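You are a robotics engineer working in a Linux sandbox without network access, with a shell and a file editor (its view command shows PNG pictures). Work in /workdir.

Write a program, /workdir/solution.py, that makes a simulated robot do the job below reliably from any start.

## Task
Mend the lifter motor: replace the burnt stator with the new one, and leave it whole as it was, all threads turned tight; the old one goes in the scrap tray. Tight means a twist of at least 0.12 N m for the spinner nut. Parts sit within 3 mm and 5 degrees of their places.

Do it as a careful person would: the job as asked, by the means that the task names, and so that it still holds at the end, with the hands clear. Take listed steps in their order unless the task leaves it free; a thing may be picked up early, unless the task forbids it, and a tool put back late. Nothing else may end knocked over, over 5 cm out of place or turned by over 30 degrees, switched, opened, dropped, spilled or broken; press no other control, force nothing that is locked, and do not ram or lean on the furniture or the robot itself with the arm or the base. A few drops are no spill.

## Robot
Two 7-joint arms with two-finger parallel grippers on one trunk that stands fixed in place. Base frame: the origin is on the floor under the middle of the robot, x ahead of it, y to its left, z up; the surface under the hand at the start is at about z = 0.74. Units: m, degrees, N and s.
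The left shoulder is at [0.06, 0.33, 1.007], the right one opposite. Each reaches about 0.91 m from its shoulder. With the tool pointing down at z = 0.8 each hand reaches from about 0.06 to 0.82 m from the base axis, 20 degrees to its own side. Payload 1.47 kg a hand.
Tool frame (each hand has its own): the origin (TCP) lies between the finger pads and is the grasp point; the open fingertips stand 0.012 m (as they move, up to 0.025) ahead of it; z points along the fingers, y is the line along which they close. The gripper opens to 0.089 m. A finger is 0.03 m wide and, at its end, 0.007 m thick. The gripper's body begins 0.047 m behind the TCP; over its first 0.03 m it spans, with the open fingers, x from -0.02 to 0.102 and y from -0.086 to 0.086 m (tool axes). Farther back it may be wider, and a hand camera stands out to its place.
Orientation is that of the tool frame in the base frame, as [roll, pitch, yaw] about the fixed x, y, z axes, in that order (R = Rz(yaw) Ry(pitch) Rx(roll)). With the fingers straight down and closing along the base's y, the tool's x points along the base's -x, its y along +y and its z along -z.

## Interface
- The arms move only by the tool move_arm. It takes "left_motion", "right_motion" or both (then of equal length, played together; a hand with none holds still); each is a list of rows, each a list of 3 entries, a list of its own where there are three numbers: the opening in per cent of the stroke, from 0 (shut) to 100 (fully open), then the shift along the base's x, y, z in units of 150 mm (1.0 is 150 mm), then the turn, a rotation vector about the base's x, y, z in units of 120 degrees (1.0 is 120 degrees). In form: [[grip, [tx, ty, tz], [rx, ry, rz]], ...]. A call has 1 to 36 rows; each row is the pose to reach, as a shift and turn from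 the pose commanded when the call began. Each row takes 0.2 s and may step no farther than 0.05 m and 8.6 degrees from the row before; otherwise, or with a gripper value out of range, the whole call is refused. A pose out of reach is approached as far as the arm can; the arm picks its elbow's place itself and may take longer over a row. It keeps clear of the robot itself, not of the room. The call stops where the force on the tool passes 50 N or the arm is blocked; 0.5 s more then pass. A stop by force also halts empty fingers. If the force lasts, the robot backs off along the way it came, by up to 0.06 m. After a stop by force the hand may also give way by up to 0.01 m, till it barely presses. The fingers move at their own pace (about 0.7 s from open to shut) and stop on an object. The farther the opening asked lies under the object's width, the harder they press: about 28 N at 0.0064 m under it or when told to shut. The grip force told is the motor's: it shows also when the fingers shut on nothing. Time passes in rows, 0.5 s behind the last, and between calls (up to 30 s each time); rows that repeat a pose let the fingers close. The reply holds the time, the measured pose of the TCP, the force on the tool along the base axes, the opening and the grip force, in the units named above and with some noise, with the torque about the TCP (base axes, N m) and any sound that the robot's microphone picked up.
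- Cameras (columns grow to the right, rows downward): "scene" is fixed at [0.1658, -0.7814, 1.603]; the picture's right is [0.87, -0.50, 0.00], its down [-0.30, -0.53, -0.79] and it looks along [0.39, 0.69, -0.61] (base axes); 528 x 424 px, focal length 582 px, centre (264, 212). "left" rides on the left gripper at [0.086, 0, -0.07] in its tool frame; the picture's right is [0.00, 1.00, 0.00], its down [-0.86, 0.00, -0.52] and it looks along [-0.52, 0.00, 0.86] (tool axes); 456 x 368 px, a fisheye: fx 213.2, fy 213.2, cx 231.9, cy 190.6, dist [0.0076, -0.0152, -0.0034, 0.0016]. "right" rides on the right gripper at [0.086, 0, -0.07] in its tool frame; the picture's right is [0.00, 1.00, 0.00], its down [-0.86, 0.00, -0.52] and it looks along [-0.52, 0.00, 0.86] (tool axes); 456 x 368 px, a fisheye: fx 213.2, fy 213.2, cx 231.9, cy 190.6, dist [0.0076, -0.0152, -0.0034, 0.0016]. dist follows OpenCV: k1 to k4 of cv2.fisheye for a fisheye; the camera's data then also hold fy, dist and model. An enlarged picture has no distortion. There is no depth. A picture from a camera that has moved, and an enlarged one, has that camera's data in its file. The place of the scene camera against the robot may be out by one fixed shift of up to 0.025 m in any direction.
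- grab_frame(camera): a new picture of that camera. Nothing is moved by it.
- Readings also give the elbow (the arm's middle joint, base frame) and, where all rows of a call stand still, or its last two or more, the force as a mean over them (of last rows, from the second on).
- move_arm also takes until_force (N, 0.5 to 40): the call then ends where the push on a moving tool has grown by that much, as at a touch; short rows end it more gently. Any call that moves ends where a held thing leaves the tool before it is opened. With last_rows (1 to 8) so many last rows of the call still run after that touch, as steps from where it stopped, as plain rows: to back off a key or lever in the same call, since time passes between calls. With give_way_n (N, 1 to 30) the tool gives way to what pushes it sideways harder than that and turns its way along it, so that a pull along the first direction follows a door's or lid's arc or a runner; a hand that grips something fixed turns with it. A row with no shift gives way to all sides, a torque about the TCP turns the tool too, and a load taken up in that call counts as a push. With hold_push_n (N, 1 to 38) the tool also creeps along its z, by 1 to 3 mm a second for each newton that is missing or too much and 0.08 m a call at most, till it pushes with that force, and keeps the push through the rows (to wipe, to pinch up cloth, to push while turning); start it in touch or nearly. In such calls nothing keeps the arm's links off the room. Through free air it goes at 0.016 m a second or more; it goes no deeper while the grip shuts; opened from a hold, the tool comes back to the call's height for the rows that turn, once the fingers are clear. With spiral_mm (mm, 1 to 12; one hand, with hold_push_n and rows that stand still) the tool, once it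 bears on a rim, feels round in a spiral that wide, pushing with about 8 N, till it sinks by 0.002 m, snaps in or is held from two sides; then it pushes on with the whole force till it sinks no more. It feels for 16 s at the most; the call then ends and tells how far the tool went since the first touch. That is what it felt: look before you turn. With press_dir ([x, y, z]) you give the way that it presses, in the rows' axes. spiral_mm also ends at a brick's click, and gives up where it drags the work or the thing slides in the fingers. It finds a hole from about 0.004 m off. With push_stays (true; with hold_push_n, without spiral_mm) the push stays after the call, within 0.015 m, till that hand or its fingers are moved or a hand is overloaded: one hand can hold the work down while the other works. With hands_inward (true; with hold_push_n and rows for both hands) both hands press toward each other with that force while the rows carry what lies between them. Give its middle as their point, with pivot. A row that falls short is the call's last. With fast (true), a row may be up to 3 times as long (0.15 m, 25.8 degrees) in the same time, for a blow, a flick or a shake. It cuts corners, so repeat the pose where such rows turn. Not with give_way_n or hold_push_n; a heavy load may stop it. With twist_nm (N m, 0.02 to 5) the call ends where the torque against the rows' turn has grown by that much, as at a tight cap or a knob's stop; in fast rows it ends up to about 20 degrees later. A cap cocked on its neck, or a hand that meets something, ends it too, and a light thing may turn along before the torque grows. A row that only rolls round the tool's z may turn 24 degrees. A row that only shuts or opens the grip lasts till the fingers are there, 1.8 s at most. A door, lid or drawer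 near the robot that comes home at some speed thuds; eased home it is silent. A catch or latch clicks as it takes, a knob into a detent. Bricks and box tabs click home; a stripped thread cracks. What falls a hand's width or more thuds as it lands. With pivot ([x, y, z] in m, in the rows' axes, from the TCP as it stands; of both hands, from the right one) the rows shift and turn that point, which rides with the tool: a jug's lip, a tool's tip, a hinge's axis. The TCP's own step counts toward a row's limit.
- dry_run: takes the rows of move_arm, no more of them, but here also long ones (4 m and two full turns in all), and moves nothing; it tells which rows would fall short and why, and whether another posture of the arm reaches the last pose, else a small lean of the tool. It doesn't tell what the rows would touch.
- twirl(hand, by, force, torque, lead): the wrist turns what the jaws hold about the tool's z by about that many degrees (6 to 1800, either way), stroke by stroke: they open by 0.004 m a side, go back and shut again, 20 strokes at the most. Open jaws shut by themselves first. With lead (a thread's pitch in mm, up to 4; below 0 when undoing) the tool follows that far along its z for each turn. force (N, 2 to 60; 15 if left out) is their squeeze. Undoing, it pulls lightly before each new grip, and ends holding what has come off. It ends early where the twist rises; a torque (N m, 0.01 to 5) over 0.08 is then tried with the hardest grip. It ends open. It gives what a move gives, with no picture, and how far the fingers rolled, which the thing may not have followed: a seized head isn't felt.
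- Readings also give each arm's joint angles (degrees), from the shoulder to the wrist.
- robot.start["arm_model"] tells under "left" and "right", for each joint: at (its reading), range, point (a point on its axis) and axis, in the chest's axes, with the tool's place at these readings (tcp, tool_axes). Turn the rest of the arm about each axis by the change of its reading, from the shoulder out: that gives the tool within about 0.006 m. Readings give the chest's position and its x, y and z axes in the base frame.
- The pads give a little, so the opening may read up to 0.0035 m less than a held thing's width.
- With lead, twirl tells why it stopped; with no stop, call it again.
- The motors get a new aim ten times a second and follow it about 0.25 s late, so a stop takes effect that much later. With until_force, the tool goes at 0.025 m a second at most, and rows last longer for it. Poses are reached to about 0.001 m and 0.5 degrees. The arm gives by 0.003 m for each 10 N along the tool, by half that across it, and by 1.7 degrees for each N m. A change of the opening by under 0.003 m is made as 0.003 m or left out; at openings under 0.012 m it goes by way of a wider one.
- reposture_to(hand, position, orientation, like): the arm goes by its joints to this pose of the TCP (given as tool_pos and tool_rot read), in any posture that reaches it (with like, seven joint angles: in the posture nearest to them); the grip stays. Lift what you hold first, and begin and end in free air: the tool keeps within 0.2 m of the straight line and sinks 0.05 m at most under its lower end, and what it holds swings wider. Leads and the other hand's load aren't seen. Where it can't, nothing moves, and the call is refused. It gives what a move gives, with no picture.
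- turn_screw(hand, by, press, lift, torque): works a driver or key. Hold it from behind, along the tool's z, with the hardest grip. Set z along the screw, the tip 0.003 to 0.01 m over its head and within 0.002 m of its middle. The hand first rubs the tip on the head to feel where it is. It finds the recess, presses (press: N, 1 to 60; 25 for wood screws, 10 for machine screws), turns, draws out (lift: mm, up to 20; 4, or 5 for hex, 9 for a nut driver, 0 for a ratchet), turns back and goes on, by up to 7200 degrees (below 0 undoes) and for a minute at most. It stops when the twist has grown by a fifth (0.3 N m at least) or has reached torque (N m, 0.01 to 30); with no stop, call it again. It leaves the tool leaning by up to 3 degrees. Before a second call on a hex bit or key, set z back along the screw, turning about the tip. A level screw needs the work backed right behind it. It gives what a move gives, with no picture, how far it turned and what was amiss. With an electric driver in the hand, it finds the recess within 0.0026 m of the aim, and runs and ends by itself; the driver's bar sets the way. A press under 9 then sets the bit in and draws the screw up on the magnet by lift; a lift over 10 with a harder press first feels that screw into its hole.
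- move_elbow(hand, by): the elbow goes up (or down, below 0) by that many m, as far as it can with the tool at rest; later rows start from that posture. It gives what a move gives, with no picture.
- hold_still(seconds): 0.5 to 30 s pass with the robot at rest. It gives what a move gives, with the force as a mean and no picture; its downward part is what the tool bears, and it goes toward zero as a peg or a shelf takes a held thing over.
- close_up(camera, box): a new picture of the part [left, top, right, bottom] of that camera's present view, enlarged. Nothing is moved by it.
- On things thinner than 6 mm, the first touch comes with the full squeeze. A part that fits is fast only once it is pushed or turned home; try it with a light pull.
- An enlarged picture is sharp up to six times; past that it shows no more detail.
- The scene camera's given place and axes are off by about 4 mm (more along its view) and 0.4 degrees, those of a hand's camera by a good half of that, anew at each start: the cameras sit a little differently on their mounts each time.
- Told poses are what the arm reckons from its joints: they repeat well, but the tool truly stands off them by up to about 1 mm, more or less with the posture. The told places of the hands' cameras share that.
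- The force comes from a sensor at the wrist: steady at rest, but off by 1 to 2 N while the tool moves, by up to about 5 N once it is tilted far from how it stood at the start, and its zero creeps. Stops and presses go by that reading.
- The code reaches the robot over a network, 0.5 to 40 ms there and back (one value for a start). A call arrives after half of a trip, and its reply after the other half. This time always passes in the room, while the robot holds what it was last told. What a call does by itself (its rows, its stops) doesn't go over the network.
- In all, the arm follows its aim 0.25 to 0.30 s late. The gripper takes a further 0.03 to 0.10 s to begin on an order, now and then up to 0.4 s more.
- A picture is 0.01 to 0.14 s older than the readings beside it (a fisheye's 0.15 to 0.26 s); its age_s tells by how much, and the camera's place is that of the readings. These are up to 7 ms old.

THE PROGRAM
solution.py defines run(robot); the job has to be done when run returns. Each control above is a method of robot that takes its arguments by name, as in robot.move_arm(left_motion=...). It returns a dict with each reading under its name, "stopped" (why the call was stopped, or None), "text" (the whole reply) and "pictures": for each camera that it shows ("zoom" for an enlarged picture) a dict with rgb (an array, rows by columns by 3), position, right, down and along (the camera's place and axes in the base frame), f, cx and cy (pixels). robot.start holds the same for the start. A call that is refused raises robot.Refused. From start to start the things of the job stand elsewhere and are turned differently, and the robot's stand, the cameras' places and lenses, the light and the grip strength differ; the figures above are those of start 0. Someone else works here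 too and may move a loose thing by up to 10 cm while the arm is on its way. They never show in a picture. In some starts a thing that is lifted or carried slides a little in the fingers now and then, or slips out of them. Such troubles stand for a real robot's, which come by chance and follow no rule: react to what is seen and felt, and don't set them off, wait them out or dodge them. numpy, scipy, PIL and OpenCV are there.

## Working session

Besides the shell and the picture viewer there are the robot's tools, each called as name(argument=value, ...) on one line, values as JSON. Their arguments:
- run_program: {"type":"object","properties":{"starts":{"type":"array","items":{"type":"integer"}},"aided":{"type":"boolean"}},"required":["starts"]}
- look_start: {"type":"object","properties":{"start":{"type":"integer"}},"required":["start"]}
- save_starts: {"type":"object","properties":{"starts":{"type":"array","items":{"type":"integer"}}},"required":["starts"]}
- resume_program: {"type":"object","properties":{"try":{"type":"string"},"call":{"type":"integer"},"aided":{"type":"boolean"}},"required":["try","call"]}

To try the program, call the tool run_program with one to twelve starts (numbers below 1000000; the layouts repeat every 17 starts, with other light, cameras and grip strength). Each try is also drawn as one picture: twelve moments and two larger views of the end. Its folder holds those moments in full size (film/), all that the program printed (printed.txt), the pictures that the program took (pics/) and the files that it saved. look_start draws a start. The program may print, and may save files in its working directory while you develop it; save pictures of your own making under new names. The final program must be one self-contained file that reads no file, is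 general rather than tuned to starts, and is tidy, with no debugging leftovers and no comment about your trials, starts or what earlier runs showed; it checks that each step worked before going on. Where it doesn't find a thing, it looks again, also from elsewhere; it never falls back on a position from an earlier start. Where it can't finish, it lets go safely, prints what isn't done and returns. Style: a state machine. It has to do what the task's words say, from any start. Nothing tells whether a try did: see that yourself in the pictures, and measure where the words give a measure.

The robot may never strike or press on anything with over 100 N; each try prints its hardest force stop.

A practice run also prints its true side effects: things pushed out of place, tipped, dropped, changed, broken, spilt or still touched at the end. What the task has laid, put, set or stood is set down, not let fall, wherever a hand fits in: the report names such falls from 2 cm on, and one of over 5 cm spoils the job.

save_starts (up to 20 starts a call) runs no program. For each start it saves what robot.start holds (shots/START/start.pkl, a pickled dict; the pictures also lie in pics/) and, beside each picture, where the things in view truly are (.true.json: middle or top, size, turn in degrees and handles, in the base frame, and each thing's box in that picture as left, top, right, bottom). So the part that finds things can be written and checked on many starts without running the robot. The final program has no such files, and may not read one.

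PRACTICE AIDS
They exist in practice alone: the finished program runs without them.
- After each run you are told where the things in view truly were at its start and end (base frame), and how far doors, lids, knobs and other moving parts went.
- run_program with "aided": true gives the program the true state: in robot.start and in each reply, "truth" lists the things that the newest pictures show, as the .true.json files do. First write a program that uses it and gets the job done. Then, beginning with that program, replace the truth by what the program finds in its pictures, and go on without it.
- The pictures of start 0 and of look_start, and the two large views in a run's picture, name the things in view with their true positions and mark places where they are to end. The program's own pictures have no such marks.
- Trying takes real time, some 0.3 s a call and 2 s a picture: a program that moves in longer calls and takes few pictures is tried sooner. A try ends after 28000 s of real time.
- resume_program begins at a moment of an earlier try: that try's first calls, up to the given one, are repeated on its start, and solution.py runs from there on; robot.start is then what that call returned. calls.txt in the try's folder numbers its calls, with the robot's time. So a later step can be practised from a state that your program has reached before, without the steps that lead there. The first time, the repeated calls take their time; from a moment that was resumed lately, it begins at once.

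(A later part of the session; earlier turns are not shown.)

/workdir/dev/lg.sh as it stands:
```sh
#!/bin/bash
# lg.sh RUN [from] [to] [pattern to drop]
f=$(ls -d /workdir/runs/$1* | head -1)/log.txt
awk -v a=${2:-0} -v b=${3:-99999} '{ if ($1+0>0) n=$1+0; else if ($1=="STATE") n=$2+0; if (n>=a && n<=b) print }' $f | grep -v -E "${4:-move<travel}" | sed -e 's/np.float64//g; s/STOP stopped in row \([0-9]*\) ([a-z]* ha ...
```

```bash
cd /workdir && cat sol/f_work.py
```

```text
# ----------------------------------------------------------------------------- the worker

# A part in a hand; pose is in the tool's frame, stance and thin are as in a plan.
Hold = namedtuple("Hold", "arm part pose stance thin")

SEARCH_POINTS = np.array([(0, 0, 0), (0, -0.17, 0), (0, 0.17, 0), (-0.17, 0, 0), (0, -0.32, 0),
                          (0, 0.32, 0), (-0.17, -0.25, 0), (-0.17, 0.25, 0)])
WORK_AREA = Pose((0.66, 0.05, 0.75))
LIKELY, SURE = 0.75, 1.0  # the support of a sighting, over the part's clarity


def variants(part, pose, tilts=(0,)):
    """Guesses at a part's pose, tilted and turned about its middle."""
    return [part.turned(pose, turn(tilt * toward(way)) @ turn(spin * pose.axis))
            for tilt in tilts for way in np.arange(0.0, 360.0, 20 if tilt > FALLEN else 40 if tilt else 360)
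            for spin in part.spins]


def likeliest(fits, margin):
    """The first of some fits, the simplest, that is within margin of the best one."""
    best = max(fit.support for fit in fits)
    return next(fit for fit in fits if fit.support >= best - margin)


class Worker:
    """Looks for parts, takes them up and lays them down."""

    def __init__(self, robot):
        self.rig = Rig(robot)
        self.arms = [Arm(self.rig, side) for side in ("left", "right")]
        self.bench = Bench()
        self.hold = None
        self.helper = None
        self.tare = 0.0

    # --- moving

    def nearest(self, point):
        return min(self.arms, key=lambda arm: norm(point - arm.shoulder))

    def above(self, pose):
        return self.bench.above(pose) if self.bench.motor else pose

    def travel(self, arm, goal):
        """Take a hand over everything to above goal, once the other one is out of the way."""
        for other in self.arms:
            if other not in (arm, self.helper) and goal is not arm.home:
                self.travel(other, other.home)
        arm.move(self.above(arm.aim))
        arm.move(self.above(goal))

    def lower(self, arm, goal):
        """Come down to goal, where nothing should be."""
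        stopped = arm.feel(goal, 6, step=4 * MM)
        if stopped:
            raise Trouble(f"on its way down, the {arm.side} arm {stopped}")

    # --- looking

    def calibrate(self, arm):
        """Show a camera its fingers, against one background after another."""
        for pose in (arm.home, arm.home + 0.06 * X, arm.home + 0.12 * X):
            self.travel(arm, pose)
            if arm.calibrate():
                return
        raise Trouble(f"the {arm.side} camera does not see its fingers")

    def hover(self, point, height, arm=None):
        """Bring a camera to look down on a point; tells its arm."""
        arm = arm or self.nearest(point)
        heading = arm.outward(point)
        vantage = Pose(point + height * (UP - 0.57 * toward(heading)), tool_rot(heading, 25))
        vantage += max(0.4 - (vantage.pos - arm.shoulder) @ toward(heading), 0.0) * toward(heading)
        while arm.slack(self.above(vantage)) < 0.02:
            vantage += -0.01 * toward(heading)
        arm.opening = STROKE
        self.travel(arm, vantage)
        return arm

    def overlook(self, point, arm=None):
        """A wide view of the table about a point."""
        return self.hover(point, 0.23, arm).look(point, 0.45)

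    def approach_motor(self):
        """Bring a hand over the motor, which its camera then sees aslant; tells its arm."""
        seat = self.bench.seat(NUT)
        arm = self.nearest(seat.pos)
        arm.opening = STROKE
        self.travel(arm, Pose(seat.pos + 0.05 * UP, tool_rot(arm.outward(seat.pos))))
        return arm

    def balance_colours(self, arm):
        """Take the camera's colour cast from the grey board."""
        board = self.bench.board()
        view = self.overlook(board.pos, arm)
        grid = itertools.product(*np.linspace(-0.9 * BOARD_HALF, 0.9 * BOARD_HALF, 15).T, [0.0])
        arm.balance = arm.balance * view.balance(board(list(grid)))

    def sight(self, arm, part, guesses, radius):
        """Measure a loose part that may lie within radius of one of the guesses; tells how sure that is."""
        if guesses[0].tilt > INVERTED:
            pose, certainty = self.sight(arm, part, [part.flipped(guess) for guess in guesses], radius)
            return part.flipped(pose), certainty
        size = part.length if part is TRAY else np.hypot(part.width, part.height)
        view = arm.look(guesses[0].raised(part.height / 2).pos, size + 2 * radius + 0.01)
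        spin = 8 if part in (BELL, TRAY) else 0
        spread = np.array([0.003, 0.003, 0.005, 8, 8, spin])
        free = max((match(part.outline, view, list(group), radius, spread)
                    for _, group in itertools.groupby(guesses, lambda guess: round(guess.tilt))),
                   key=lambda fit: fit.support)
        level = part.at_rest(free.pose)
        middle, height = part.middle(level), part.middle(self.bench.grounded(part, level))[2]
        grounded = level + (view.hit(view.project(middle), height) - middle)
        swing = 8 if level.tilt > FALLEN else spin
        fits = [refine(part.outline, [view], pose, np.array([0.003, 0.003, rise, 0, 0, swing]), np.eye(3))
                for pose, rise in ((grounded, 0.0002), (level, 0.004))]
        fits.append(free)
        pose = likeliest(fits[:1] + [fit for fit in fits if not self.bench.sunk(part, fit.pose)], 0.08).pose
        certainty = part.has_colour(view, pose) * max(fit.support for fit in fits) / part.clarity
        if pose.tilt > FALLEN:
            certainty *= 0.88  # a side view has few edges, so other things match it more easily
        elif part in (NEW, BURNT):
            pose = teeth(view, pose)
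        elif part is PROPELLER and certainty > LIKELY:
            pose = self.blades(arm, pose)
        return pose, certainty

    def inverted(self, arm, part, pose):
        """Whether a flat part shows the bevel of its underside."""
        if not part.bevel or pose.tilt > FALLEN:
            return False
        bevel = Outline([rim(part.bevel, part.height / MM, ANY, count=60)])
        view = arm.look(pose.raised(part.height).pos, 0.04)
        return refine(bevel, [view], pose, np.array([0.0001] * 2 + [0] * 4), spans=(3, 3)).support > 0.2

    def blades(self, arm, hub):
        """The propeller's pose, turned by the least angle that puts its tips on its x axis."""
        middle = PROPELLER.middle(hub)
        tips = bearing(arm.look(middle, 0.24), PROPELLER.colour, middle, (0.07, 0.097), 180)
        return Pose(hub.pos, turn(wrap(tips - hub.yaw, 180) * UP) @ hub.rot)

    def on_edge(self, arm, rough):
        """A propeller whose hub shows no face may stand on edge; tells its pose and how sure that is."""
        middle = PROPELLER.middle(rough) + 0.005 * UP
        view = arm.look(middle, 0.24)
        strips = patches(view, PROPELLER, middle[2], self.bench.things())
        if not strips:
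            return rough, 0.0
        cover = view.shows(PROPELLER.colour, strips[0](np.linspace(-0.09 * X, 0.09 * X, 40))[None]).mean()
        return (strips[0] @ Pose((0, 0, 0), turn(90 * X))).raised(-PROPELLER.waist), 0.85 * cover

    def candidates(self, view, part, any_colour):
        """Rough poses of what may be the part: near the board, and no picture on the leaflet."""
        bench, board = self.bench, self.bench.board()
        ignore = bench.things() if any_colour else bench.lookalikes(part)
        for pose in patches(view, part, board.pos[2] + part.waist, ignore, any_colour):
            ahead, aside, _ = board.inverse()(pose.pos) / [*BOARD_HALF, 1.0]
            if -2.3 < ahead < 1.1 and abs(aside) < 2.0:
                middle = view.hit(view.project(pose.pos), bench.floor(pose.pos) + part.waist)
                yield Pose(middle, pose.rot).raised(-part.waist)

    def sightings(self, part, last_seen):
        """Look where the part was last; then fly over the table for its colour, or else its size."""
        tried = []
        if last_seen:
            yield self.identify(part, Pose(part.middle(last_seen), last_seen.upright().rot).raised(-part.waist))
        for point in self.bench.board()(SEARCH_POINTS):
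            view = self.overlook(point)
            for any_colour in False, True:
                fresh = (rough for rough in self.candidates(view, part, any_colour)
                         if all(norm(rough.pos - place) > 0.008 for place in tried))
                for rough in itertools.islice(fresh, 3):
                    tried.append(rough.pos)
                    yield self.identify(part, rough)

    def identify(self, part, rough):
        """Look closely at what may be the part, in any posture; tells its pose and how sure that is."""
        arm = self.hover(rough.pos, 0.13 if part is TRAY else 0.1)
        tilts = (0, 18, 36) + part.rests[1:]
        guesses = [self.bench.grounded(part, guess) for guess in variants(part, rough, tilts)]
        pose, certainty = self.sight(arm, part, guesses, 0.02)
        if part is PROPELLER and certainty < LIKELY:
            return self.on_edge(arm, rough)
        return part.flipped(pose) if certainty > LIKELY and self.inverted(arm, part, pose) else pose, certainty

    def find(self, part):
        """Search for a part: on the motor, if it could have fallen there, and then on the table."""
        bench = self.bench
        last_seen = bench.loose.get(part)
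        bench.forget(part)
        fits_next = part in OLD_BUILD[len(bench.mounted):][:1] + NEW_BUILD[len(bench.mounted):][:1]
        if fits_next and self.measure_seat(self.approach_motor(), part):
            return
        found, best = None, LIKELY
        for pose, certainty in self.sightings(part, last_seen):
            if certainty > best:
                found, best = pose, certainty
            if best > SURE:
                break
        if found is None:
            raise Trouble(f"the {part.name} is nowhere to be seen")
        bench.loose[part] = found

    def strays(self):
        """Look the board over; tells the parts that are no longer where they were."""
        view = self.overlook(self.bench.board().pos)

        def is_there(part, pose):
            middle = part.middle(pose)
            roughs = patches(view, part, middle[2], any_colour=part is NEW and FALLEN < pose.tilt < INVERTED)
            return any(norm((rough.pos - middle)[:2]) < 0.015 for rough in roughs)

        return [part for part, pose in self.bench.loose.items() if not is_there(part, pose)]

    def find_motor(self):
        """Search for the bell; the board under it and the boom's dark end give the motor's yaw."""
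        for point in WORK_AREA(SEARCH_POINTS):
            arm = self.nearest(point)
            for rough in patches(self.overlook(point), BELL, point[2] + 0.045)[:3]:
                guesses = variants(BELL, Pose(rough.pos - 0.015 * UP))
                spread = np.array([0.003, 0.003, 0.004, 0, 0, 8])
                bell = match(BELL_OUTLINE, arm.look(rough.pos, 0.11), guesses, 0.028, spread)
                if bell.support < 0.3:
                    continue
                seat = bell.pose.raised(-BELL.seat).pos
                view = self.overlook(seat + BOARD_TOP * UP)
                guesses = [Pose(seat, turn(yaw * UP)) for yaw in range(0, 180, 6)]
                board = match(BOARD_OUTLINE, view, guesses, 0.008, np.array([0.003] * 3 + [0, 0, 8]))
                if board.support > 0.25:
                    ends = [Pose(seat, turn(flip * UP) @ board.pose.rot) for flip in (0, 180)]
                    dark = ring(0.008, 0.0)[None] + 0.125 * Y
                    self.bench.motor = max(ends, key=lambda end: view.shows(SOOT, end(dark)).sum())
                    return
        raise Trouble("the motor is nowhere to be seen")

    def measure_motor(self, arm):
        """Measure the motor's axis by the best mark that it now shows."""
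        bench = self.bench
        part = next((part for part in (BELL, NEW, BURNT) if part in bench.mounted), None)
        outline, guesses = POST_OUTLINE, [bench.motor]
        if part:
            outline, guesses = part.outline, variants(part, bench.seat(part))
        view = arm.look(bench.motor.pos + 0.015 * UP, 0.075)
        spread = np.array([0.003, 0.003, 0.003, 1, 1, 8 if part is BELL else 0])
        pose, support = match(outline, view, guesses, 0.012, spread)
        if support < 0.3:
            raise Trouble("the motor is not where it was")
        bench.motor = Pose(pose.raised(-part.seat if part else 0.0).pos, bench.motor.rot)
        if part:
            bench.yaws[part] = (pose if part is BELL else teeth(view, pose)).yaw - bench.motor.yaw

    def measure_seat(self, arm, part):
        """See whether a part is on the motor's axis: on its seat, or stuck above it."""
        bench = self.bench
        bench.forget(part)
        seat = bench.motor @ Pose(part.seat * UP, turn(bench.yaws[part] * UP))
        view = arm.look(seat.raised(part.height / 2 + 0.003).pos, np.hypot(part.width, part.height) + 0.03)
        spread = np.array([0.0003, 0.0003, 0.003, 0, 0, 8 if part is BELL else 0])
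        pose, support = max((refine(part.outline, [view], guess.raised(rise), spread)
                             for guess in variants(part, seat) for rise in np.arange(0, 13, 1.5) * MM),
                            key=lambda fit: fit.support)
        rise = pose.pos[2] - seat.pos[2]
        if support < 0.42 or rise < -0.0025:
            return False
        if part is PROPELLER:
            pose = self.blades(arm, pose)
        if part is NUT:
            bench.slackness = rise
        bench.yaws[part] = pose.yaw - bench.motor.yaw
        if rise < {NUT: 0.009, BELL: 0.005}.get(part, 0.0025):
            bench.mounted.append(part)
        else:
            bench.loose[part] = pose
        return True

    def measure(self, arm, part):
        """Measure a part that the hand is about to take, or to lay something in."""
        bench = self.bench
        expected = bench.pose(part)
        if part in bench.mounted:
            self.measure_motor(arm)
            if part is PROPELLER:
                bench.yaws[part] = self.blades(arm, bench.seat(part)).yaw - bench.motor.yaw
            if part is NUT and not self.measure_seat(arm, part):
                raise Trouble("the nut is not on the shaft")
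            return bench.seat(part)
        if part is PROPELLER and FALLEN < expected.tilt < INVERTED:
            return expected
        tilts = (0, 12) if expected.tilt > FALLEN else (0,)  # one side view leaves the tilt in doubt
        pose, certainty = self.sight(arm, part, variants(part, expected, tilts), 0.012)
        if certainty < LIKELY and not bench.in_view(part, arm.pose(arm.mount.pos)):
            return expected
        if certainty < LIKELY:
            bench.forget(part)
            raise Trouble(f"the {part.name} is no longer where it was")
        if expected.tilt > FALLEN:  # a planned grip is not to roll round with it
            pose = Pose(pose.pos, align(expected.axis, pose.axis) @ expected.rot)
        bench.loose[part] = pose
        return pose

    def measure_hold(self):
        """Measure how the part sits in the fingers, where it may have slid down or turned."""
        self.check_hold()
        arm, part, pose = self.hold[:3]
        view = arm.look((arm.pose @ pose).raised(part.height / 2).pos + -0.004 * UP,
                        np.hypot(part.width, part.height) + 0.025)
        level = turn(heading_of(view.tool.rot) * UP)
        guesses = [view.tool @ pose + -sag * UP for sag in np.arange(0, 13, 1.5) * MM]
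        spin = 3 if part is BELL else 0
        firm, sagged, turned = np.array([(0.002, 0.0003, 0, 0, 0, spin), (0.0005, 0.0003, 0.002, 0, 0, spin),
                                         (0.003, 0.001, 0.002, 0, 6, spin)])
        pitched = [part.turned(guess, turn(pitch * level[:, 1]))
                   for guess in guesses[::2] for pitch in (0, -10, 10)]
        slid = max((refine(part.outline, [view], guess, sagged, level) for guess in guesses),
                   key=lambda fit: fit.support)
        fit = likeliest([refine(part.outline, [view], guesses[0], firm, level), slid], 0.07)
        fit = likeliest([fit, match(part.outline, view, pitched, 0.006, turned, level)], 0.15)
        if fit.support > 0.4:
            self.hold = self.hold._replace(pose=view.tool.inverse() @ fit.pose)
        return fit.support > 0.4

    # --- handling

    def aim_at(self, part, plan):
        """Measure a part; tells the tool pose for the planned grip, if that still holds good."""
        tool = self.measure(plan.arm, part) @ plan.grip
        if self.bench.room(part, tool) < 0.5 * MM or norm(turn_of(tool.rot @ plan.arm.aim.rot.T)) > 20:
            raise Trouble(f"the {part.name} lies otherwise than it seemed")
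        return tool

    def reach(self, part, plan):
        """Bring the open fingers to both sides of a part."""
        arm = plan.arm
        tool = self.bench.pose(part) @ plan.grip
        self.bench.missed[part].append(heading_of(tool.rot))
        arm.opening = part.width + FINGER_PLAY
        self.travel(arm, tool + 0.035 * UP)
        self.tare = arm.load
        tool = self.aim_at(part, plan)
        way = unit(UP - tool.rot[2, 1] * tool.rot[:, 1])
        arm.move(tool + way * (arm.aim.pos[2] - tool.pos[2]) / way[2])
        if part in self.bench.loose and self.bench.in_view(part, tool(arm.mount.pos) + 0.03 * way):
            self.lower(arm, tool + 0.03 * way)
            tool = self.aim_at(part, plan)
            arm.move(tool + 0.03 * way)
        if arm.feel(tool, 4, step=2.5 * MM) and (arm.pose.pos - tool.pos) @ way > 2.5 * MM:
            raise Trouble(f"the fingers did not get down beside the {part.name}")
        self.bench.missed[part].clear()

    def grasp(self, part, plan):
        """Shut the fingers on a part."""
        arm = plan.arm
        arm.grip(0.0)
        if not (plan.thin or arm.holds(part.width)):
            self.bench.loose.pop(part, None)
            raise Trouble(f"the fingers did not get hold of the {part.name}")
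        return Hold(arm, part, plan.grip.inverse(), plan.stance, plan.thin)

    def snagged(self, arm, part):
        """Whether the motor hangs on a gripped part; it is then let down again."""
        if not arm.holds(part.width) or arm.load - self.tare < 1.2:
            return False
        arm.feel(arm.aim + -0.03 * UP, 4)
        return True

    def lift(self, hold):
        """Lift a gripped part clear of where it was."""
        arm, part = hold[:2]
        mounted = part in self.bench.mounted
        clear = self.above(arm.aim)
        self.bench.forget(part)
        self.hold = hold
        if mounted:
            arm.feel(arm.aim + 0.008 * UP, 8, step=4 * MM)
            if self.snagged(arm, part):
                self.hold = None
                raise Trouble(f"the motor came up with the {part.name}")
        self.check_hold()
        arm.move(clear, step=0.008 if mounted else 0.04)
        self.check_hold()

    def choose(self, part, arms, styles):
        plan = self.bench.plan(part, arms, styles)
        if plan is None:
            raise Trouble(f"no hand has room to take the {part.name}")
        return plan

    def take(self, part, plan):
        self.reach(part, plan)
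        self.lift(self.grasp(part, plan))

    def check_hold(self):
        arm, part = self.hold[:2]
        if not (self.hold.thin or arm.holds(part.width)):
            self.hold = None
            raise Trouble(f"the {part.name} slipped out of the fingers")

    def tool_for(self, target):
        """The tool pose that has the held part at target."""
        return target @ self.hold.pose.inverse()

    def stand_back(self, target, back, aside):
        """Hover off target, so that the camera sees it past the held part."""
        arm, tool = self.hold.arm, self.tool_for(target)
        side = tool.rot[:, 1] * np.sign(tool.rot[:, 1] @ (arm.shoulder - tool.pos))
        self.travel(arm, tool + (aside * side - back * toward(heading_of(tool.rot))))

    def release(self):
        """Open the fingers; tells where the part was left."""
        arm, part, pose = self.hold[:3]
        left = arm.pose @ pose
        self.hold = None
        arm.grip(part.width + FINGER_PLAY)
        return left

    def set_down(self, target):
        """Lower the held part until it is felt to stand on something, and let it go."""
        arm, part = self.hold[:2]
        self.travel(arm, self.tool_for(target))
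        self.lower(arm, self.tool_for(target) + 0.022 * UP)
        if self.hold.thin:
            return self.tip_over(target)
        if target.tilt < FALLEN:
            self.measure_hold()
        touched = arm.feel(self.tool_for(target) + -0.01 * UP, 3)
        self.check_hold()
        if not touched or arm.pose.pos[2] > self.tool_for(target).pos[2] + 0.012:
            raise Trouble(f"the {part.name} did not come down where it should")
        left = self.release()
        self.bench.loose[part] = left if target.tilt > INVERTED else part.at_rest(left)
        arm.move(self.above(arm.aim))

    def tip_over(self, target):
        """Stand the propeller on edge, and tip it over to the side to which the hand leans."""
        arm, tool = self.hold.arm, self.tool_for(target)
        way = toward(heading_of(tool.rot) + np.copysign(90, tool.rot[2, 1]))
        arm.feel(tool + -0.012 * UP, 3)
        self.hold = None
        arm.grip(arm.gap + 0.012)
        for goal in tool, tool + 0.025 * way:
            arm.feel(goal, 4, step=2 * MM)
        arm.move(self.above(arm.aim))
        self.bench.loose[PROPELLER] = face_up(target) + TIPPING_WAY * way
        self.find(PROPELLER)

    def park(self):
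        """Lay the held part on a free place of the board."""
        bench, part = self.bench, self.hold.part
        bound_for = bench.loose.get(TRAY, bench.motor) if part is BURNT else bench.motor
        spots = bench.spots(part, self.nearest(bound_for.pos))
        for batch in np.array_split(np.array(spots[::2], object), len(spots) // 12 + 1):
            options = [bench.best_turn(self.hold, spot) for spot in batch]
            cost, target = min(options, key=lambda option: option[0], default=(np.inf, None))
            if np.isfinite(cost):
                return self.set_down(target)
        raise Trouble(f"there is no room to lay the {part.name} down")

    def let_down(self):
        """The last resort: lower the held part where it is until it touches, and let it go."""
        arm = self.hold.arm
        arm.feel(Pose([*arm.aim.pos[:2], self.bench.floor(arm.aim.pos)], arm.aim.rot), 3, step=4 * MM)
        self.release()
        arm.move(self.above(arm.aim))
```

```bash
cd /workdir && W=220 dev/lg.sh 076_start1 108 140; ls runs/076_start1*/ | head -60
```

```text
 108 feel<lift<pull_off R 6 [0.7319, 0.1762, 0.8342] [179.7, -44.8, 30.2] J7 30.8 E1.08 F [0.04, -0.11, -0.49] g 0.0413 {'uf': 8} 
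 109 move<lift<pull_off R 8 [0.7324, 0.1767, 0.8688] [179.7, -44.8, 30.2] J7 29.1 E1.10 F [0.04, -0.16, -0.62] g 0.0413 
 110 move<pull_off<_EXPERIMENT L 5 [0.7394, 0.3009, 0.8464] [149.7, 0.4, 0.3] J7 -17.6 E1.14 F [-0.41, 0.19, 0.59] g 0.0 
 111 move<pull_off<_EXPERIMENT L 4 [0.74, 0.3005, 0.8546] [149.5, 0.0, 0.3] J7 -17.5 E1.14 F [-0.01, 0.22, 0.36] g 0.0 
 114 feel<lower<set_down R 11 [0.6434, 0.294, 0.8073] [179.8, -44.9, 45.6] J7 19.1 E1.04 F [0.05, -0.06, -0.46] g 0.0413 {'uf': 6} 
 115 FIT measure_hold bell 0.94 [0.6499 0.3005 0.7668] tilt 0.5 yaw 14.0 moved [ 0.7 0.7 -8.3] err [ 0. -0.3 -0.2] tt 0 yaw -76.0
 HOLD bell True 0.20/0.94* 0.94*/0.94 shift [-5. -0.1 6.6] turn 0.0 err [-0.1 -0.3 -0.3] tt 0
 116 feel<set_down<park R 19 [0.6438, 0.2936, 0.7948] [179.8, -45.1, 46.3] J7 17.9 E1.03 F [0.6, -0.2, 0.3] g 0.0413 {'uf': 3} STOP stopped in row 12 (right hand): the force on the tool change 
 117 grip<release<set_down R 4 [0.6438, 0.2936, 0.7948] [179.8, -45.1, 46.4] J7 17.9 E1.03 F [0.07, -0.17, -0.05] g 0.0521 
 118 move<set_down<park R 5 [0.6432, 0.2933, 0.8428] [179.8, -45.0, 46.4] J7 17.3 E1.06 F [0.09, -0.22, -0.04] g 0.0521 
 state 118 REVIEW burnt stator t 365.9
STATE 121 SCRAP burnt stator t 373.1
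 PLAN burnt stator (80.8, 'right', 'head', 30, 'lean', 45, 'off', -16, 'turn', -120.0)
 124 FIT measure_motor burnt stator 0.43 [0.74 0.1808 0.7714] tilt 0.4 yaw 0.2 moved [ 0.3 0.6 -5.9] err [-0. 0.7 -6.6] tt 0 yaw -90.0
 125 move<reach<take R 4 [0.7325, 0.1767, 0.8433] [-180.0, -45.1, 28.6] J7 32.0 E1.09 F [0.17, -0.2, -0.14] g 0.0439 
 126 feel<reach<take R 20 [0.7328, 0.1766, 0.802] [-180.0, -45.1, 28.6] J7 33.5 E1.06 F [0.08, -0.02, -0.06] g 0.0439 {'uf': 4} 
 127 grip<grasp<take R 4 [0.7328, 0.1764, 0.8018] [179.8, -44.9, 28.7] J7 33.3 E1.06 F [0.22, 0.15, -0.05] g 0.0415 
PRINT Setback while trying to lay the burnt stator in the scrap tray: the fingers did not get hold of the burnt stator.
 128 grip<recover<_EXPERIMENT R 4 [0.7328, 0.1764, 0.8018] [179.8, -44.9, 28.7] J7 33.3 E1.06 F [0.13, 0.0, -0.05] g 0.0511 
 129 move<recover<_EXPERIMENT R 5 [0.7323, 0.1766, 0.8437] [179.8, -44.9, 28.7] J7 31.6 E1.09 F [0.08, -0.24, -0.12] g 0.0511 
 state 129 REVIEW burnt stator t 391.6
STATE 132 SCRAP burnt stator t 398.4
 PLAN burnt stator (81.3, 'right', 'head', 29, 'lean', 45, 'off', -16, 'turn', -120.0)
 135 FIT measure_motor burnt stator 0.45 [0.7397 0.1808 0.7707] tilt 0.3 yaw -1.1 moved [-0.3 0. -0.7] err [-0.3 0.8 -7.3] tt 0 yaw -90.0
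 136 feel<reach<take R 20 [0.732, 0.1766, 0.8013] [-180.0, -44.7, 29.0] J7 32.5 E1.06 F [0.07, -0.03, 0.02] g 0.0444 {'uf': 4} 
 137 grip<grasp<take R 4 [0.7322, 0.1761, 0.8014] [179.9, -44.7, 29.0] J7 32.6 E1.06 F [0.36, -0.47, 0.01] g 0.0413 
PRINT Setback while trying to lay the burnt stator in the scrap tray: the fingers did not get hold of the burnt stator.
 138 grip<recover<_EXPERIMENT R 4 [0.7322, 0.1761, 0.8015] [179.9, -44.7, 29.0] J7 32.6 E1.06 F [0.05, -0.14, -0.02] g 0.0509 
 139 move<recover<_EXPERIMENT R 5 [0.7319, 0.1768, 0.8434] [179.9, -44.7, 29.0] J7 30.9 E1.09 F [-0.09, -0.19, 0.08] g 0.0509 
 state 139 REVIEW burnt stator t 415.5
calls.txt
dbg.pkl
film
film.png
fit_003.jpg
fit_006.jpg
fit_009.jpg
fit_011.jpg
fit_019.jpg
fit_026.jpg
fit_032.jpg
fit_035.jpg
fit_042.jpg
fit_049.jpg
fit_064.jpg
fit_066.jpg
fit_073.jpg
fit_080.jpg
fit_089.jpg
fit_096.jpg
fit_103.jpg
fit_115.jpg
fit_124.jpg
fit_135.jpg
fit_145.jpg
fit_155.jpg
fit_165.jpg
fit_175.jpg
fit_185.jpg
fit_195.jpg
log.txt
pics
printed.txt
solution.py
```

```bash
cd /workdir && cat sol/g_job.py
```

```text
# ----------------------------------------------------------------------------- the job

class State(Enum):
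    SURVEY = "find the motor"
    REVIEW = "look the board over"
    SEARCH = "find the {}"
    RIGHT = "stand the {} up"
    MOVE = "move the {} to a free place"
    SHOVE = "push the {} into the open"
    UNSCREW = "unscrew the {}"
    LIFT_OFF = "lift off the {}"
    PULL_OFF = "pull off the {}"
    SCRAP = "lay the {} in the scrap tray"
    FIT = "fit the {}"
    ALIGN = "turn the {} as it was"
    SNAP = "snap the {} home"
    TIGHTEN = "tighten the {}"
    INSPECT = "inspect the work"
    DONE = "done"


ATTEMPTS = 8
BELL_TOP = 0.0178
THREAD_PITCH = 0.001
THREAD_LENGTH = 0.006
TIGHTENING_TORQUE = 0.2
YAW_TOLERANCE = 2.5
NUDGES = MM * np.array([(0, 0, 0), (1.2, 0, 0), (-1.2, 0, 0), (0, 1.2, 0), (0, -1.2, 0),
                        (2.4, 0, 0), (-2.4, 0, 0)])


class Job(Worker):
    """The state machine. What is known of the bench decides which state comes next."""

    def __init__(self, robot):
        super().__init__(robot)
        self.done = set()
        self.attempts = Counter()
        self.propeller_yaw = None
        self.handlers = {
            State.SURVEY: self.survey, State.REVIEW: self.review, State.SEARCH: self.find,
            State.RIGHT: self.relocate, State.MOVE: self.relocate, State.SHOVE: self.shove,
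            State.UNSCREW: self.unscrew, State.LIFT_OFF: self.lift_off, State.PULL_OFF: self.pull_off,
            State.SCRAP: self.scrap, State.FIT: self.fit, State.ALIGN: self.align,
            State.SNAP: self.snap, State.TIGHTEN: self.tighten, State.INSPECT: self.inspect}

    def old_yaw(self, part):
        """How a part, or the one that it replaces, was turned on the motor."""
        return self.propeller_yaw if part is PROPELLER else self.bench.yaws[BURNT if part is NEW else part]

    def skew(self, part):
        """How far the new stator's teeth, or the propeller's blades, are turned from how they were."""
        return wrap(self.bench.yaws[part] - self.old_yaw(part), 30 if part is NEW else 180)

    def step(self):
        """The step of the repair that is due, and the part that it is about."""
        mounted = self.bench.mounted
        if BURNT in mounted[:-1]:
            return {NUT: State.UNSCREW, BELL: State.PULL_OFF}.get(mounted[-1], State.LIFT_OFF), mounted[-1]
        if State.SCRAP not in self.done:
            return State.SCRAP, BURNT
        if BELL in mounted and State.SNAP not in self.done:
            return State.SNAP, BELL
        for part, fastener in (NEW, BELL), (PROPELLER, NUT):
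            if part in mounted and fastener not in mounted and abs(self.skew(part)) > YAW_TOLERANCE:
                if self.attempts[State.ALIGN, part] < ATTEMPTS / 2:
                    return State.ALIGN if part is mounted[-1] else State.LIFT_OFF, mounted[-1]
        for part in (WASHER, NUT) if BELL in mounted else ():
            if self.bench.under_blades(part, self.arms):
                return (State.LIFT_OFF, mounted[-1]) if PROPELLER in mounted else (State.MOVE, part)
        if len(mounted) < len(NEW_BUILD):
            return State.FIT, NEW_BUILD[len(mounted)]
        return next((state for state in (State.TIGHTEN, State.INSPECT) if state not in self.done), State.DONE), NUT

    def due(self):
        """The next state: the step that is due, or what has to be put right before it."""
        bench = self.bench
        if State.SURVEY not in self.done:
            return State.SURVEY, BELL
        state, part = self.step()
        if state is not State.DONE and State.REVIEW not in self.done:
            return State.REVIEW, part
        for other, pose in bench.loose.items():
            if pose.pos[2] > bench.motor.pos[2] + 0.01:  # it has come to lie on the motor
                state, part = State.MOVE, other
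        for needed in (part, TRAY) if state is State.SCRAP else (part,):
            if not bench.knows(needed):
                return State.SEARCH, needed
        if part in bench.loose:
            if bench.pick_up(part, self.arms):
                return State.RIGHT if bench.loose[part].tilt > FALLEN else state, part
            if not (part is BURNT and bench.in_tray(part)):
                blocker = bench.blocker(part, self.arms)
                return (State.MOVE, blocker) if blocker else (State.SHOVE, part)
        return state, part

    def run(self):
        state, part = self.due()
        while state is not State.DONE and self.attempts[state, part] < ATTEMPTS:
            self.attempts[state, part] += state is not State.REVIEW
            self.done.discard(State.REVIEW)
            try:
                self.handlers[state](part)
            except Trouble as trouble:
                print(f"Setback while trying to {state.value.format(part.name)}: {trouble}.")
                self.recover()
            self.relax()
            state, part = self.due()
        for arm in self.arms:
            with suppress(Trouble):
                self.travel(arm, arm.home)
        if state is State.DONE:
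            print("The motor is mended, and the burnt stator lies in the scrap tray.")
        else:
            print(f"Not done: could not {state.value.format(part.name)}, nor do what follows.")

    def recover(self):
        """Free the hands: lift them clear, and lay down what is still held."""
        with suppress(Trouble):
            if self.hold:
                self.check_hold()
        for arm in sorted(self.arms, key=lambda arm: arm is self.helper):
            with suppress(Trouble):
                if not (self.hold and self.hold.arm is arm) and arm.opening < arm.gap - 3 * MM:
                    arm.grip(arm.gap + FINGER_PLAY)
                arm.move(self.above(arm.aim))
        self.helper = None
        for lay_down in (self.park, self.park, self.park, self.let_down):
            self.relax()
            with suppress(Trouble):
                if self.hold:
                    lay_down()

    def relax(self):
        for arm in self.arms:
            with suppress(Trouble):
                if arm.cramped:
                    arm.relax()

    # --- the states

    def survey(self, _):
        for arm in self.arms:
            self.calibrate(arm)
        self.find_motor()
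        for arm in sorted(self.arms, key=lambda arm: arm is self.nearest(self.bench.motor.pos)):
            self.balance_colours(arm)
        self.bench.yaws[PROPELLER] = 90.0
        self.measure_turn(PROPELLER)
        self.propeller_yaw = self.bench.yaws[PROPELLER]
        self.done.add(State.SURVEY)

    def review(self, _):
        """Search for all that has been moved, or has not been seen since it was lost."""
        self.done.add(State.REVIEW)
        wanted = NEW_BUILD + [TRAY] + ([] if State.SCRAP in self.done else [BURNT])
        for part in self.strays() + [part for part in wanted if not self.bench.knows(part)]:
            with suppress(Trouble):
                self.find(part)

    def relocate(self, part):
        self.take(part, self.bench.pick_up(part, self.arms))
        self.park()

    def shove(self, part):
        """Stroke a part into the open, and have it searched for again."""
        stroke = self.bench.way_out(part, self.arms)
        self.bench.forget(part)
        if stroke is None:
            raise Trouble("no hand has room to push it")
        arm, start, shift = stroke
        arm.opening = 0.0
        self.travel(arm, start + 0.03 * UP)
        self.lower(arm, start + 0.006 * UP)
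        arm.feel(start + -0.0025 * UP, 3, step=MM)
        arm.feel(arm.aim + shift, 6, step=2.5 * MM)
        arm.move(arm.aim + 0.003 * (UP - unit(shift)))
        arm.move(self.above(arm.aim))

    def unscrew(self, nut):
        """Twirling with lead pulls at the nut, which can lift the boom: that is for the last turn."""
        for _ in range(6):
            plan = self.choose(nut, self.arms, CENTRED)
            self.reach(nut, plan)
            arm, turns = plan.arm, (THREAD_LENGTH - self.bench.slackness) / THREAD_PITCH
            if turns > 1.3:
                arm.twirl(by=-360 * min(turns - 0.5, 3), force=30, torque=0.6)
                continue
            if turns < 0.3:  # a nut that merely sits on its thread clings to it, so it is run on first
                arm.twirl(by=540, force=30, lead=THREAD_PITCH / MM)
            reply = arm.twirl(by=-900, force=30, lead=-THREAD_PITCH / MM)
            if "come off" in (reply["stopped"] or ""):
                hold = self.grasp(nut, plan)
                if not self.snagged(arm, nut):
                    self.lift(hold)
                    return self.park()
                arm.grip(nut.width + FINGER_PLAY)
        raise Trouble("it does not come off its thread")

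    def lift_off(self, part):
        self.take(part, self.choose(part, self.arms, ANY_STYLE))
        self.park()

    def pull_off(self, bell):
        """The bell is snapped on and the boom lies loose, so the other hand holds the boom down."""
        bench = self.bench
        helper = self.nearest(bench.motor(Y))
        puller = next(arm for arm in self.arms if arm is not helper)
        rot = turn(-30 * bench.motor.rot[:, 0]) @ tool_rot(bench.board().yaw)
        press = Pose((0, 0.072, -0.002), bench.motor.rot.T @ rot).raised(-fingertip(0.0))
        helper.opening = STROKE
        self.travel(helper, bench.motor @ press)
        self.measure_motor(helper)
        helper.grip(0.0)
        helper.move(self.above(bench.motor @ press))
        self.lower(helper, bench.motor @ press + 0.008 * UP)
        if not helper.feel(bench.motor @ press + -0.006 * UP, 4):
            raise Trouble("the boom is not felt")
        helper.play([helper.aim + -0.009 * UP])
        self.helper = helper
        plan = self.choose(bell, [puller], [Style(lean=45)])
        self.reach(bell, plan)
        hold = self.grasp(bell, plan)
        puller.feel(puller.aim + 0.014 * UP, 35, step=0.8 * MM)
        self.lift(hold)
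        self.helper = None
        helper.move(helper.aim + 0.06 * (UP + 0.6 * bench.motor.rot[:, 1]))
        self.park()

    def scrap(self, stator):
        bench = self.bench
        plan = bench.plan(stator, self.arms, ANY_STYLE, bench.loose[TRAY].raised(TRAY_FLOOR))
        if plan is None and bench.in_tray(stator):
            bench.forget(stator)
            return self.done.add(State.SCRAP)
        if plan is None:
            return self.relocate(stator)
        self.take(stator, plan)
        self.stand_back(bench.loose[TRAY].raised(TRAY_FLOOR) @ Pose((0, 0, 0), turn(plan.turn * UP)), 0.05, 0.0)
        floor = self.measure(plan.arm, TRAY).raised(TRAY_FLOOR)
        cost, target = bench.best_turn(self.hold, floor)
        if not np.isfinite(cost):
            raise Trouble("the hand has no room in the tray")
        self.set_down(target)
        bench.forget(stator)
        self.done.add(State.SCRAP)

    def fit(self, part):
        bench = self.bench
        bench.yaws[part] = self.old_yaw(part)
        bench.slackness = THREAD_LENGTH
        period = {NUT: 15, NEW: 30}.get(part, 360)
        plan = bench.plan(part, self.arms, CENTRED if part is NUT else ANY_STYLE, bench.seat(part), period)
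        if plan is None:
            return self.relocate(part)
        self.take(part, plan)
        arm = plan.arm
        bench.yaws[part] += plan.turn
        self.stand_back(bench.seat(part), 0.02, 0.04)
        self.measure_motor(arm)
        self.slide_on()
        if part is NUT:
            arm.twirl(by=720, force=30, lead=THREAD_PITCH / MM)
        self.release()
        bench.mounted.append(part)
        arm.move(self.above(arm.aim))
        self.measure_seat(arm, part)
        if part not in bench.mounted:
            raise Trouble("it is not seen on its seat")
        if part in (NEW, PROPELLER, WASHER):
            self.measure_turn(PROPELLER if part is WASHER else part)  # the washer can turn the blades

    def slide_on(self):
        """Lower the held part over the post or shaft, feeling round if it lands on the top."""
        arm, part = self.hold[:2]
        seat = self.bench.seat(part)
        entry = self.bench.top() - seat.pos[2] + 0.003
        arm.move(self.above(self.tool_for(seat)))
        for nudge in NUDGES @ turn(heading_of(arm.aim.rot) * UP).T:
            if not self.measure_hold() or part is NUT and not self.can_twirl():
                raise Trouble("it sits badly in the fingers")
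            arm.move(self.tool_for(seat) + nudge + entry * UP)
            arm.feel(self.tool_for(seat) + nudge + -0.012 * UP, 7, step=1.2 * MM)
            self.check_hold()
            if self.is_down(seat) or self.measure_hold() and self.is_down(seat):
                return
            arm.move(Pose([*arm.aim.pos[:2], self.tool_for(seat).pos[2] + entry], arm.aim.rot))
        raise Trouble("it does not slide on")

    def can_twirl(self):
        """Whether the held part is straight in the fingers, and they reach down to its wall."""
        _, part, pose = self.hold[:3]
        return pose.tilt > 176 and pose.pos[2] - fingertip(part.width) < part.wall.max() - 0.004

    def is_down(self, seat):
        return self.hold.arm.pose.pos[2] - self.tool_for(seat).pos[2] < 0.004

    def align(self, part):
        """Turn a part where it sits."""
        skew, plan = self.skew(part), self.choose(part, self.arms, ANY_STYLE)
        self.reach(part, plan)
        self.grasp(part, plan)
        self.bench.yaws[part] -= skew
        plan.arm.move(self.bench.seat(part) @ plan.grip)
        plan.arm.grip(part.width + FINGER_PLAY)
        self.measure_turn(part)

    def measure_turn(self, part):
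        """Measure how a part is turned on the motor, always from the same place."""
        self.measure(self.approach_motor(), part)

    def snap(self, bell):
        """The bell would slip in a grip, so the fingertips push on it, astride its collar."""
        bench = self.bench
        arm = self.nearest(bench.motor.pos)
        arm.opening = 0.023
        push = Pose(BELL_TOP * UP, tool_rot(arm.outward(bench.motor.pos))).raised(-fingertip(arm.opening))
        self.travel(arm, push + bench.seat(bell).pos + 0.04 * UP)
        push += self.measure(arm, bell).pos
        arm.move(push + 0.035 * UP)
        if not arm.feel(push + -0.012 * UP, 4, step=2.5 * MM) or arm.pose.pos[2] > push.pos[2] + 0.005:
            raise Trouble("the fingertips do not come down on it")
        for force in (26, 36):
            arm.press(force)
            if "snap" in self.rig.heard.rpartition("pop")[2]:
                return self.done.add(State.SNAP)
        raise Trouble("no snap is heard")

    def tighten(self, nut):
        for _ in range(5):
            plan = self.choose(nut, self.arms, CENTRED)
            self.reach(nut, plan)
            reply = plan.arm.twirl(by=1080, force=30, lead=THREAD_PITCH / MM, torque=TIGHTENING_TORQUE)
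            if "torque asked for" in (reply["stopped"] or ""):
                return self.done.add(State.TIGHTEN)
        raise Trouble("the twist does not rise")

    def inspect(self, nut):
        """See that the tight nut is down on the washer, and that the tray holds the burnt stator."""
        bench = self.bench
        self.measure(self.approach_motor(), nut)
        if bench.slackness > THREAD_LENGTH / 2:
            self.done.remove(State.TIGHTEN)
            self.unscrew(nut)
            raise Trouble("the nut stuck fast above its seat")
        tray = bench.loose.get(TRAY)
        if tray:
            floor = itertools.product(np.linspace(-0.04, 0.04, 21), np.linspace(-0.03, 0.03, 15), [0.01])
            view = self.hover(tray.pos, 0.13).look(tray.pos, 0.12)
            if view.shows(SOOT, tray(list(floor))[None]).mean() < 0.08:
                self.done.remove(State.SCRAP)
                raise Trouble("the burnt stator is not in the tray")
        self.done.add(State.INSPECT)


def run(robot):
    Job(robot).run()
```

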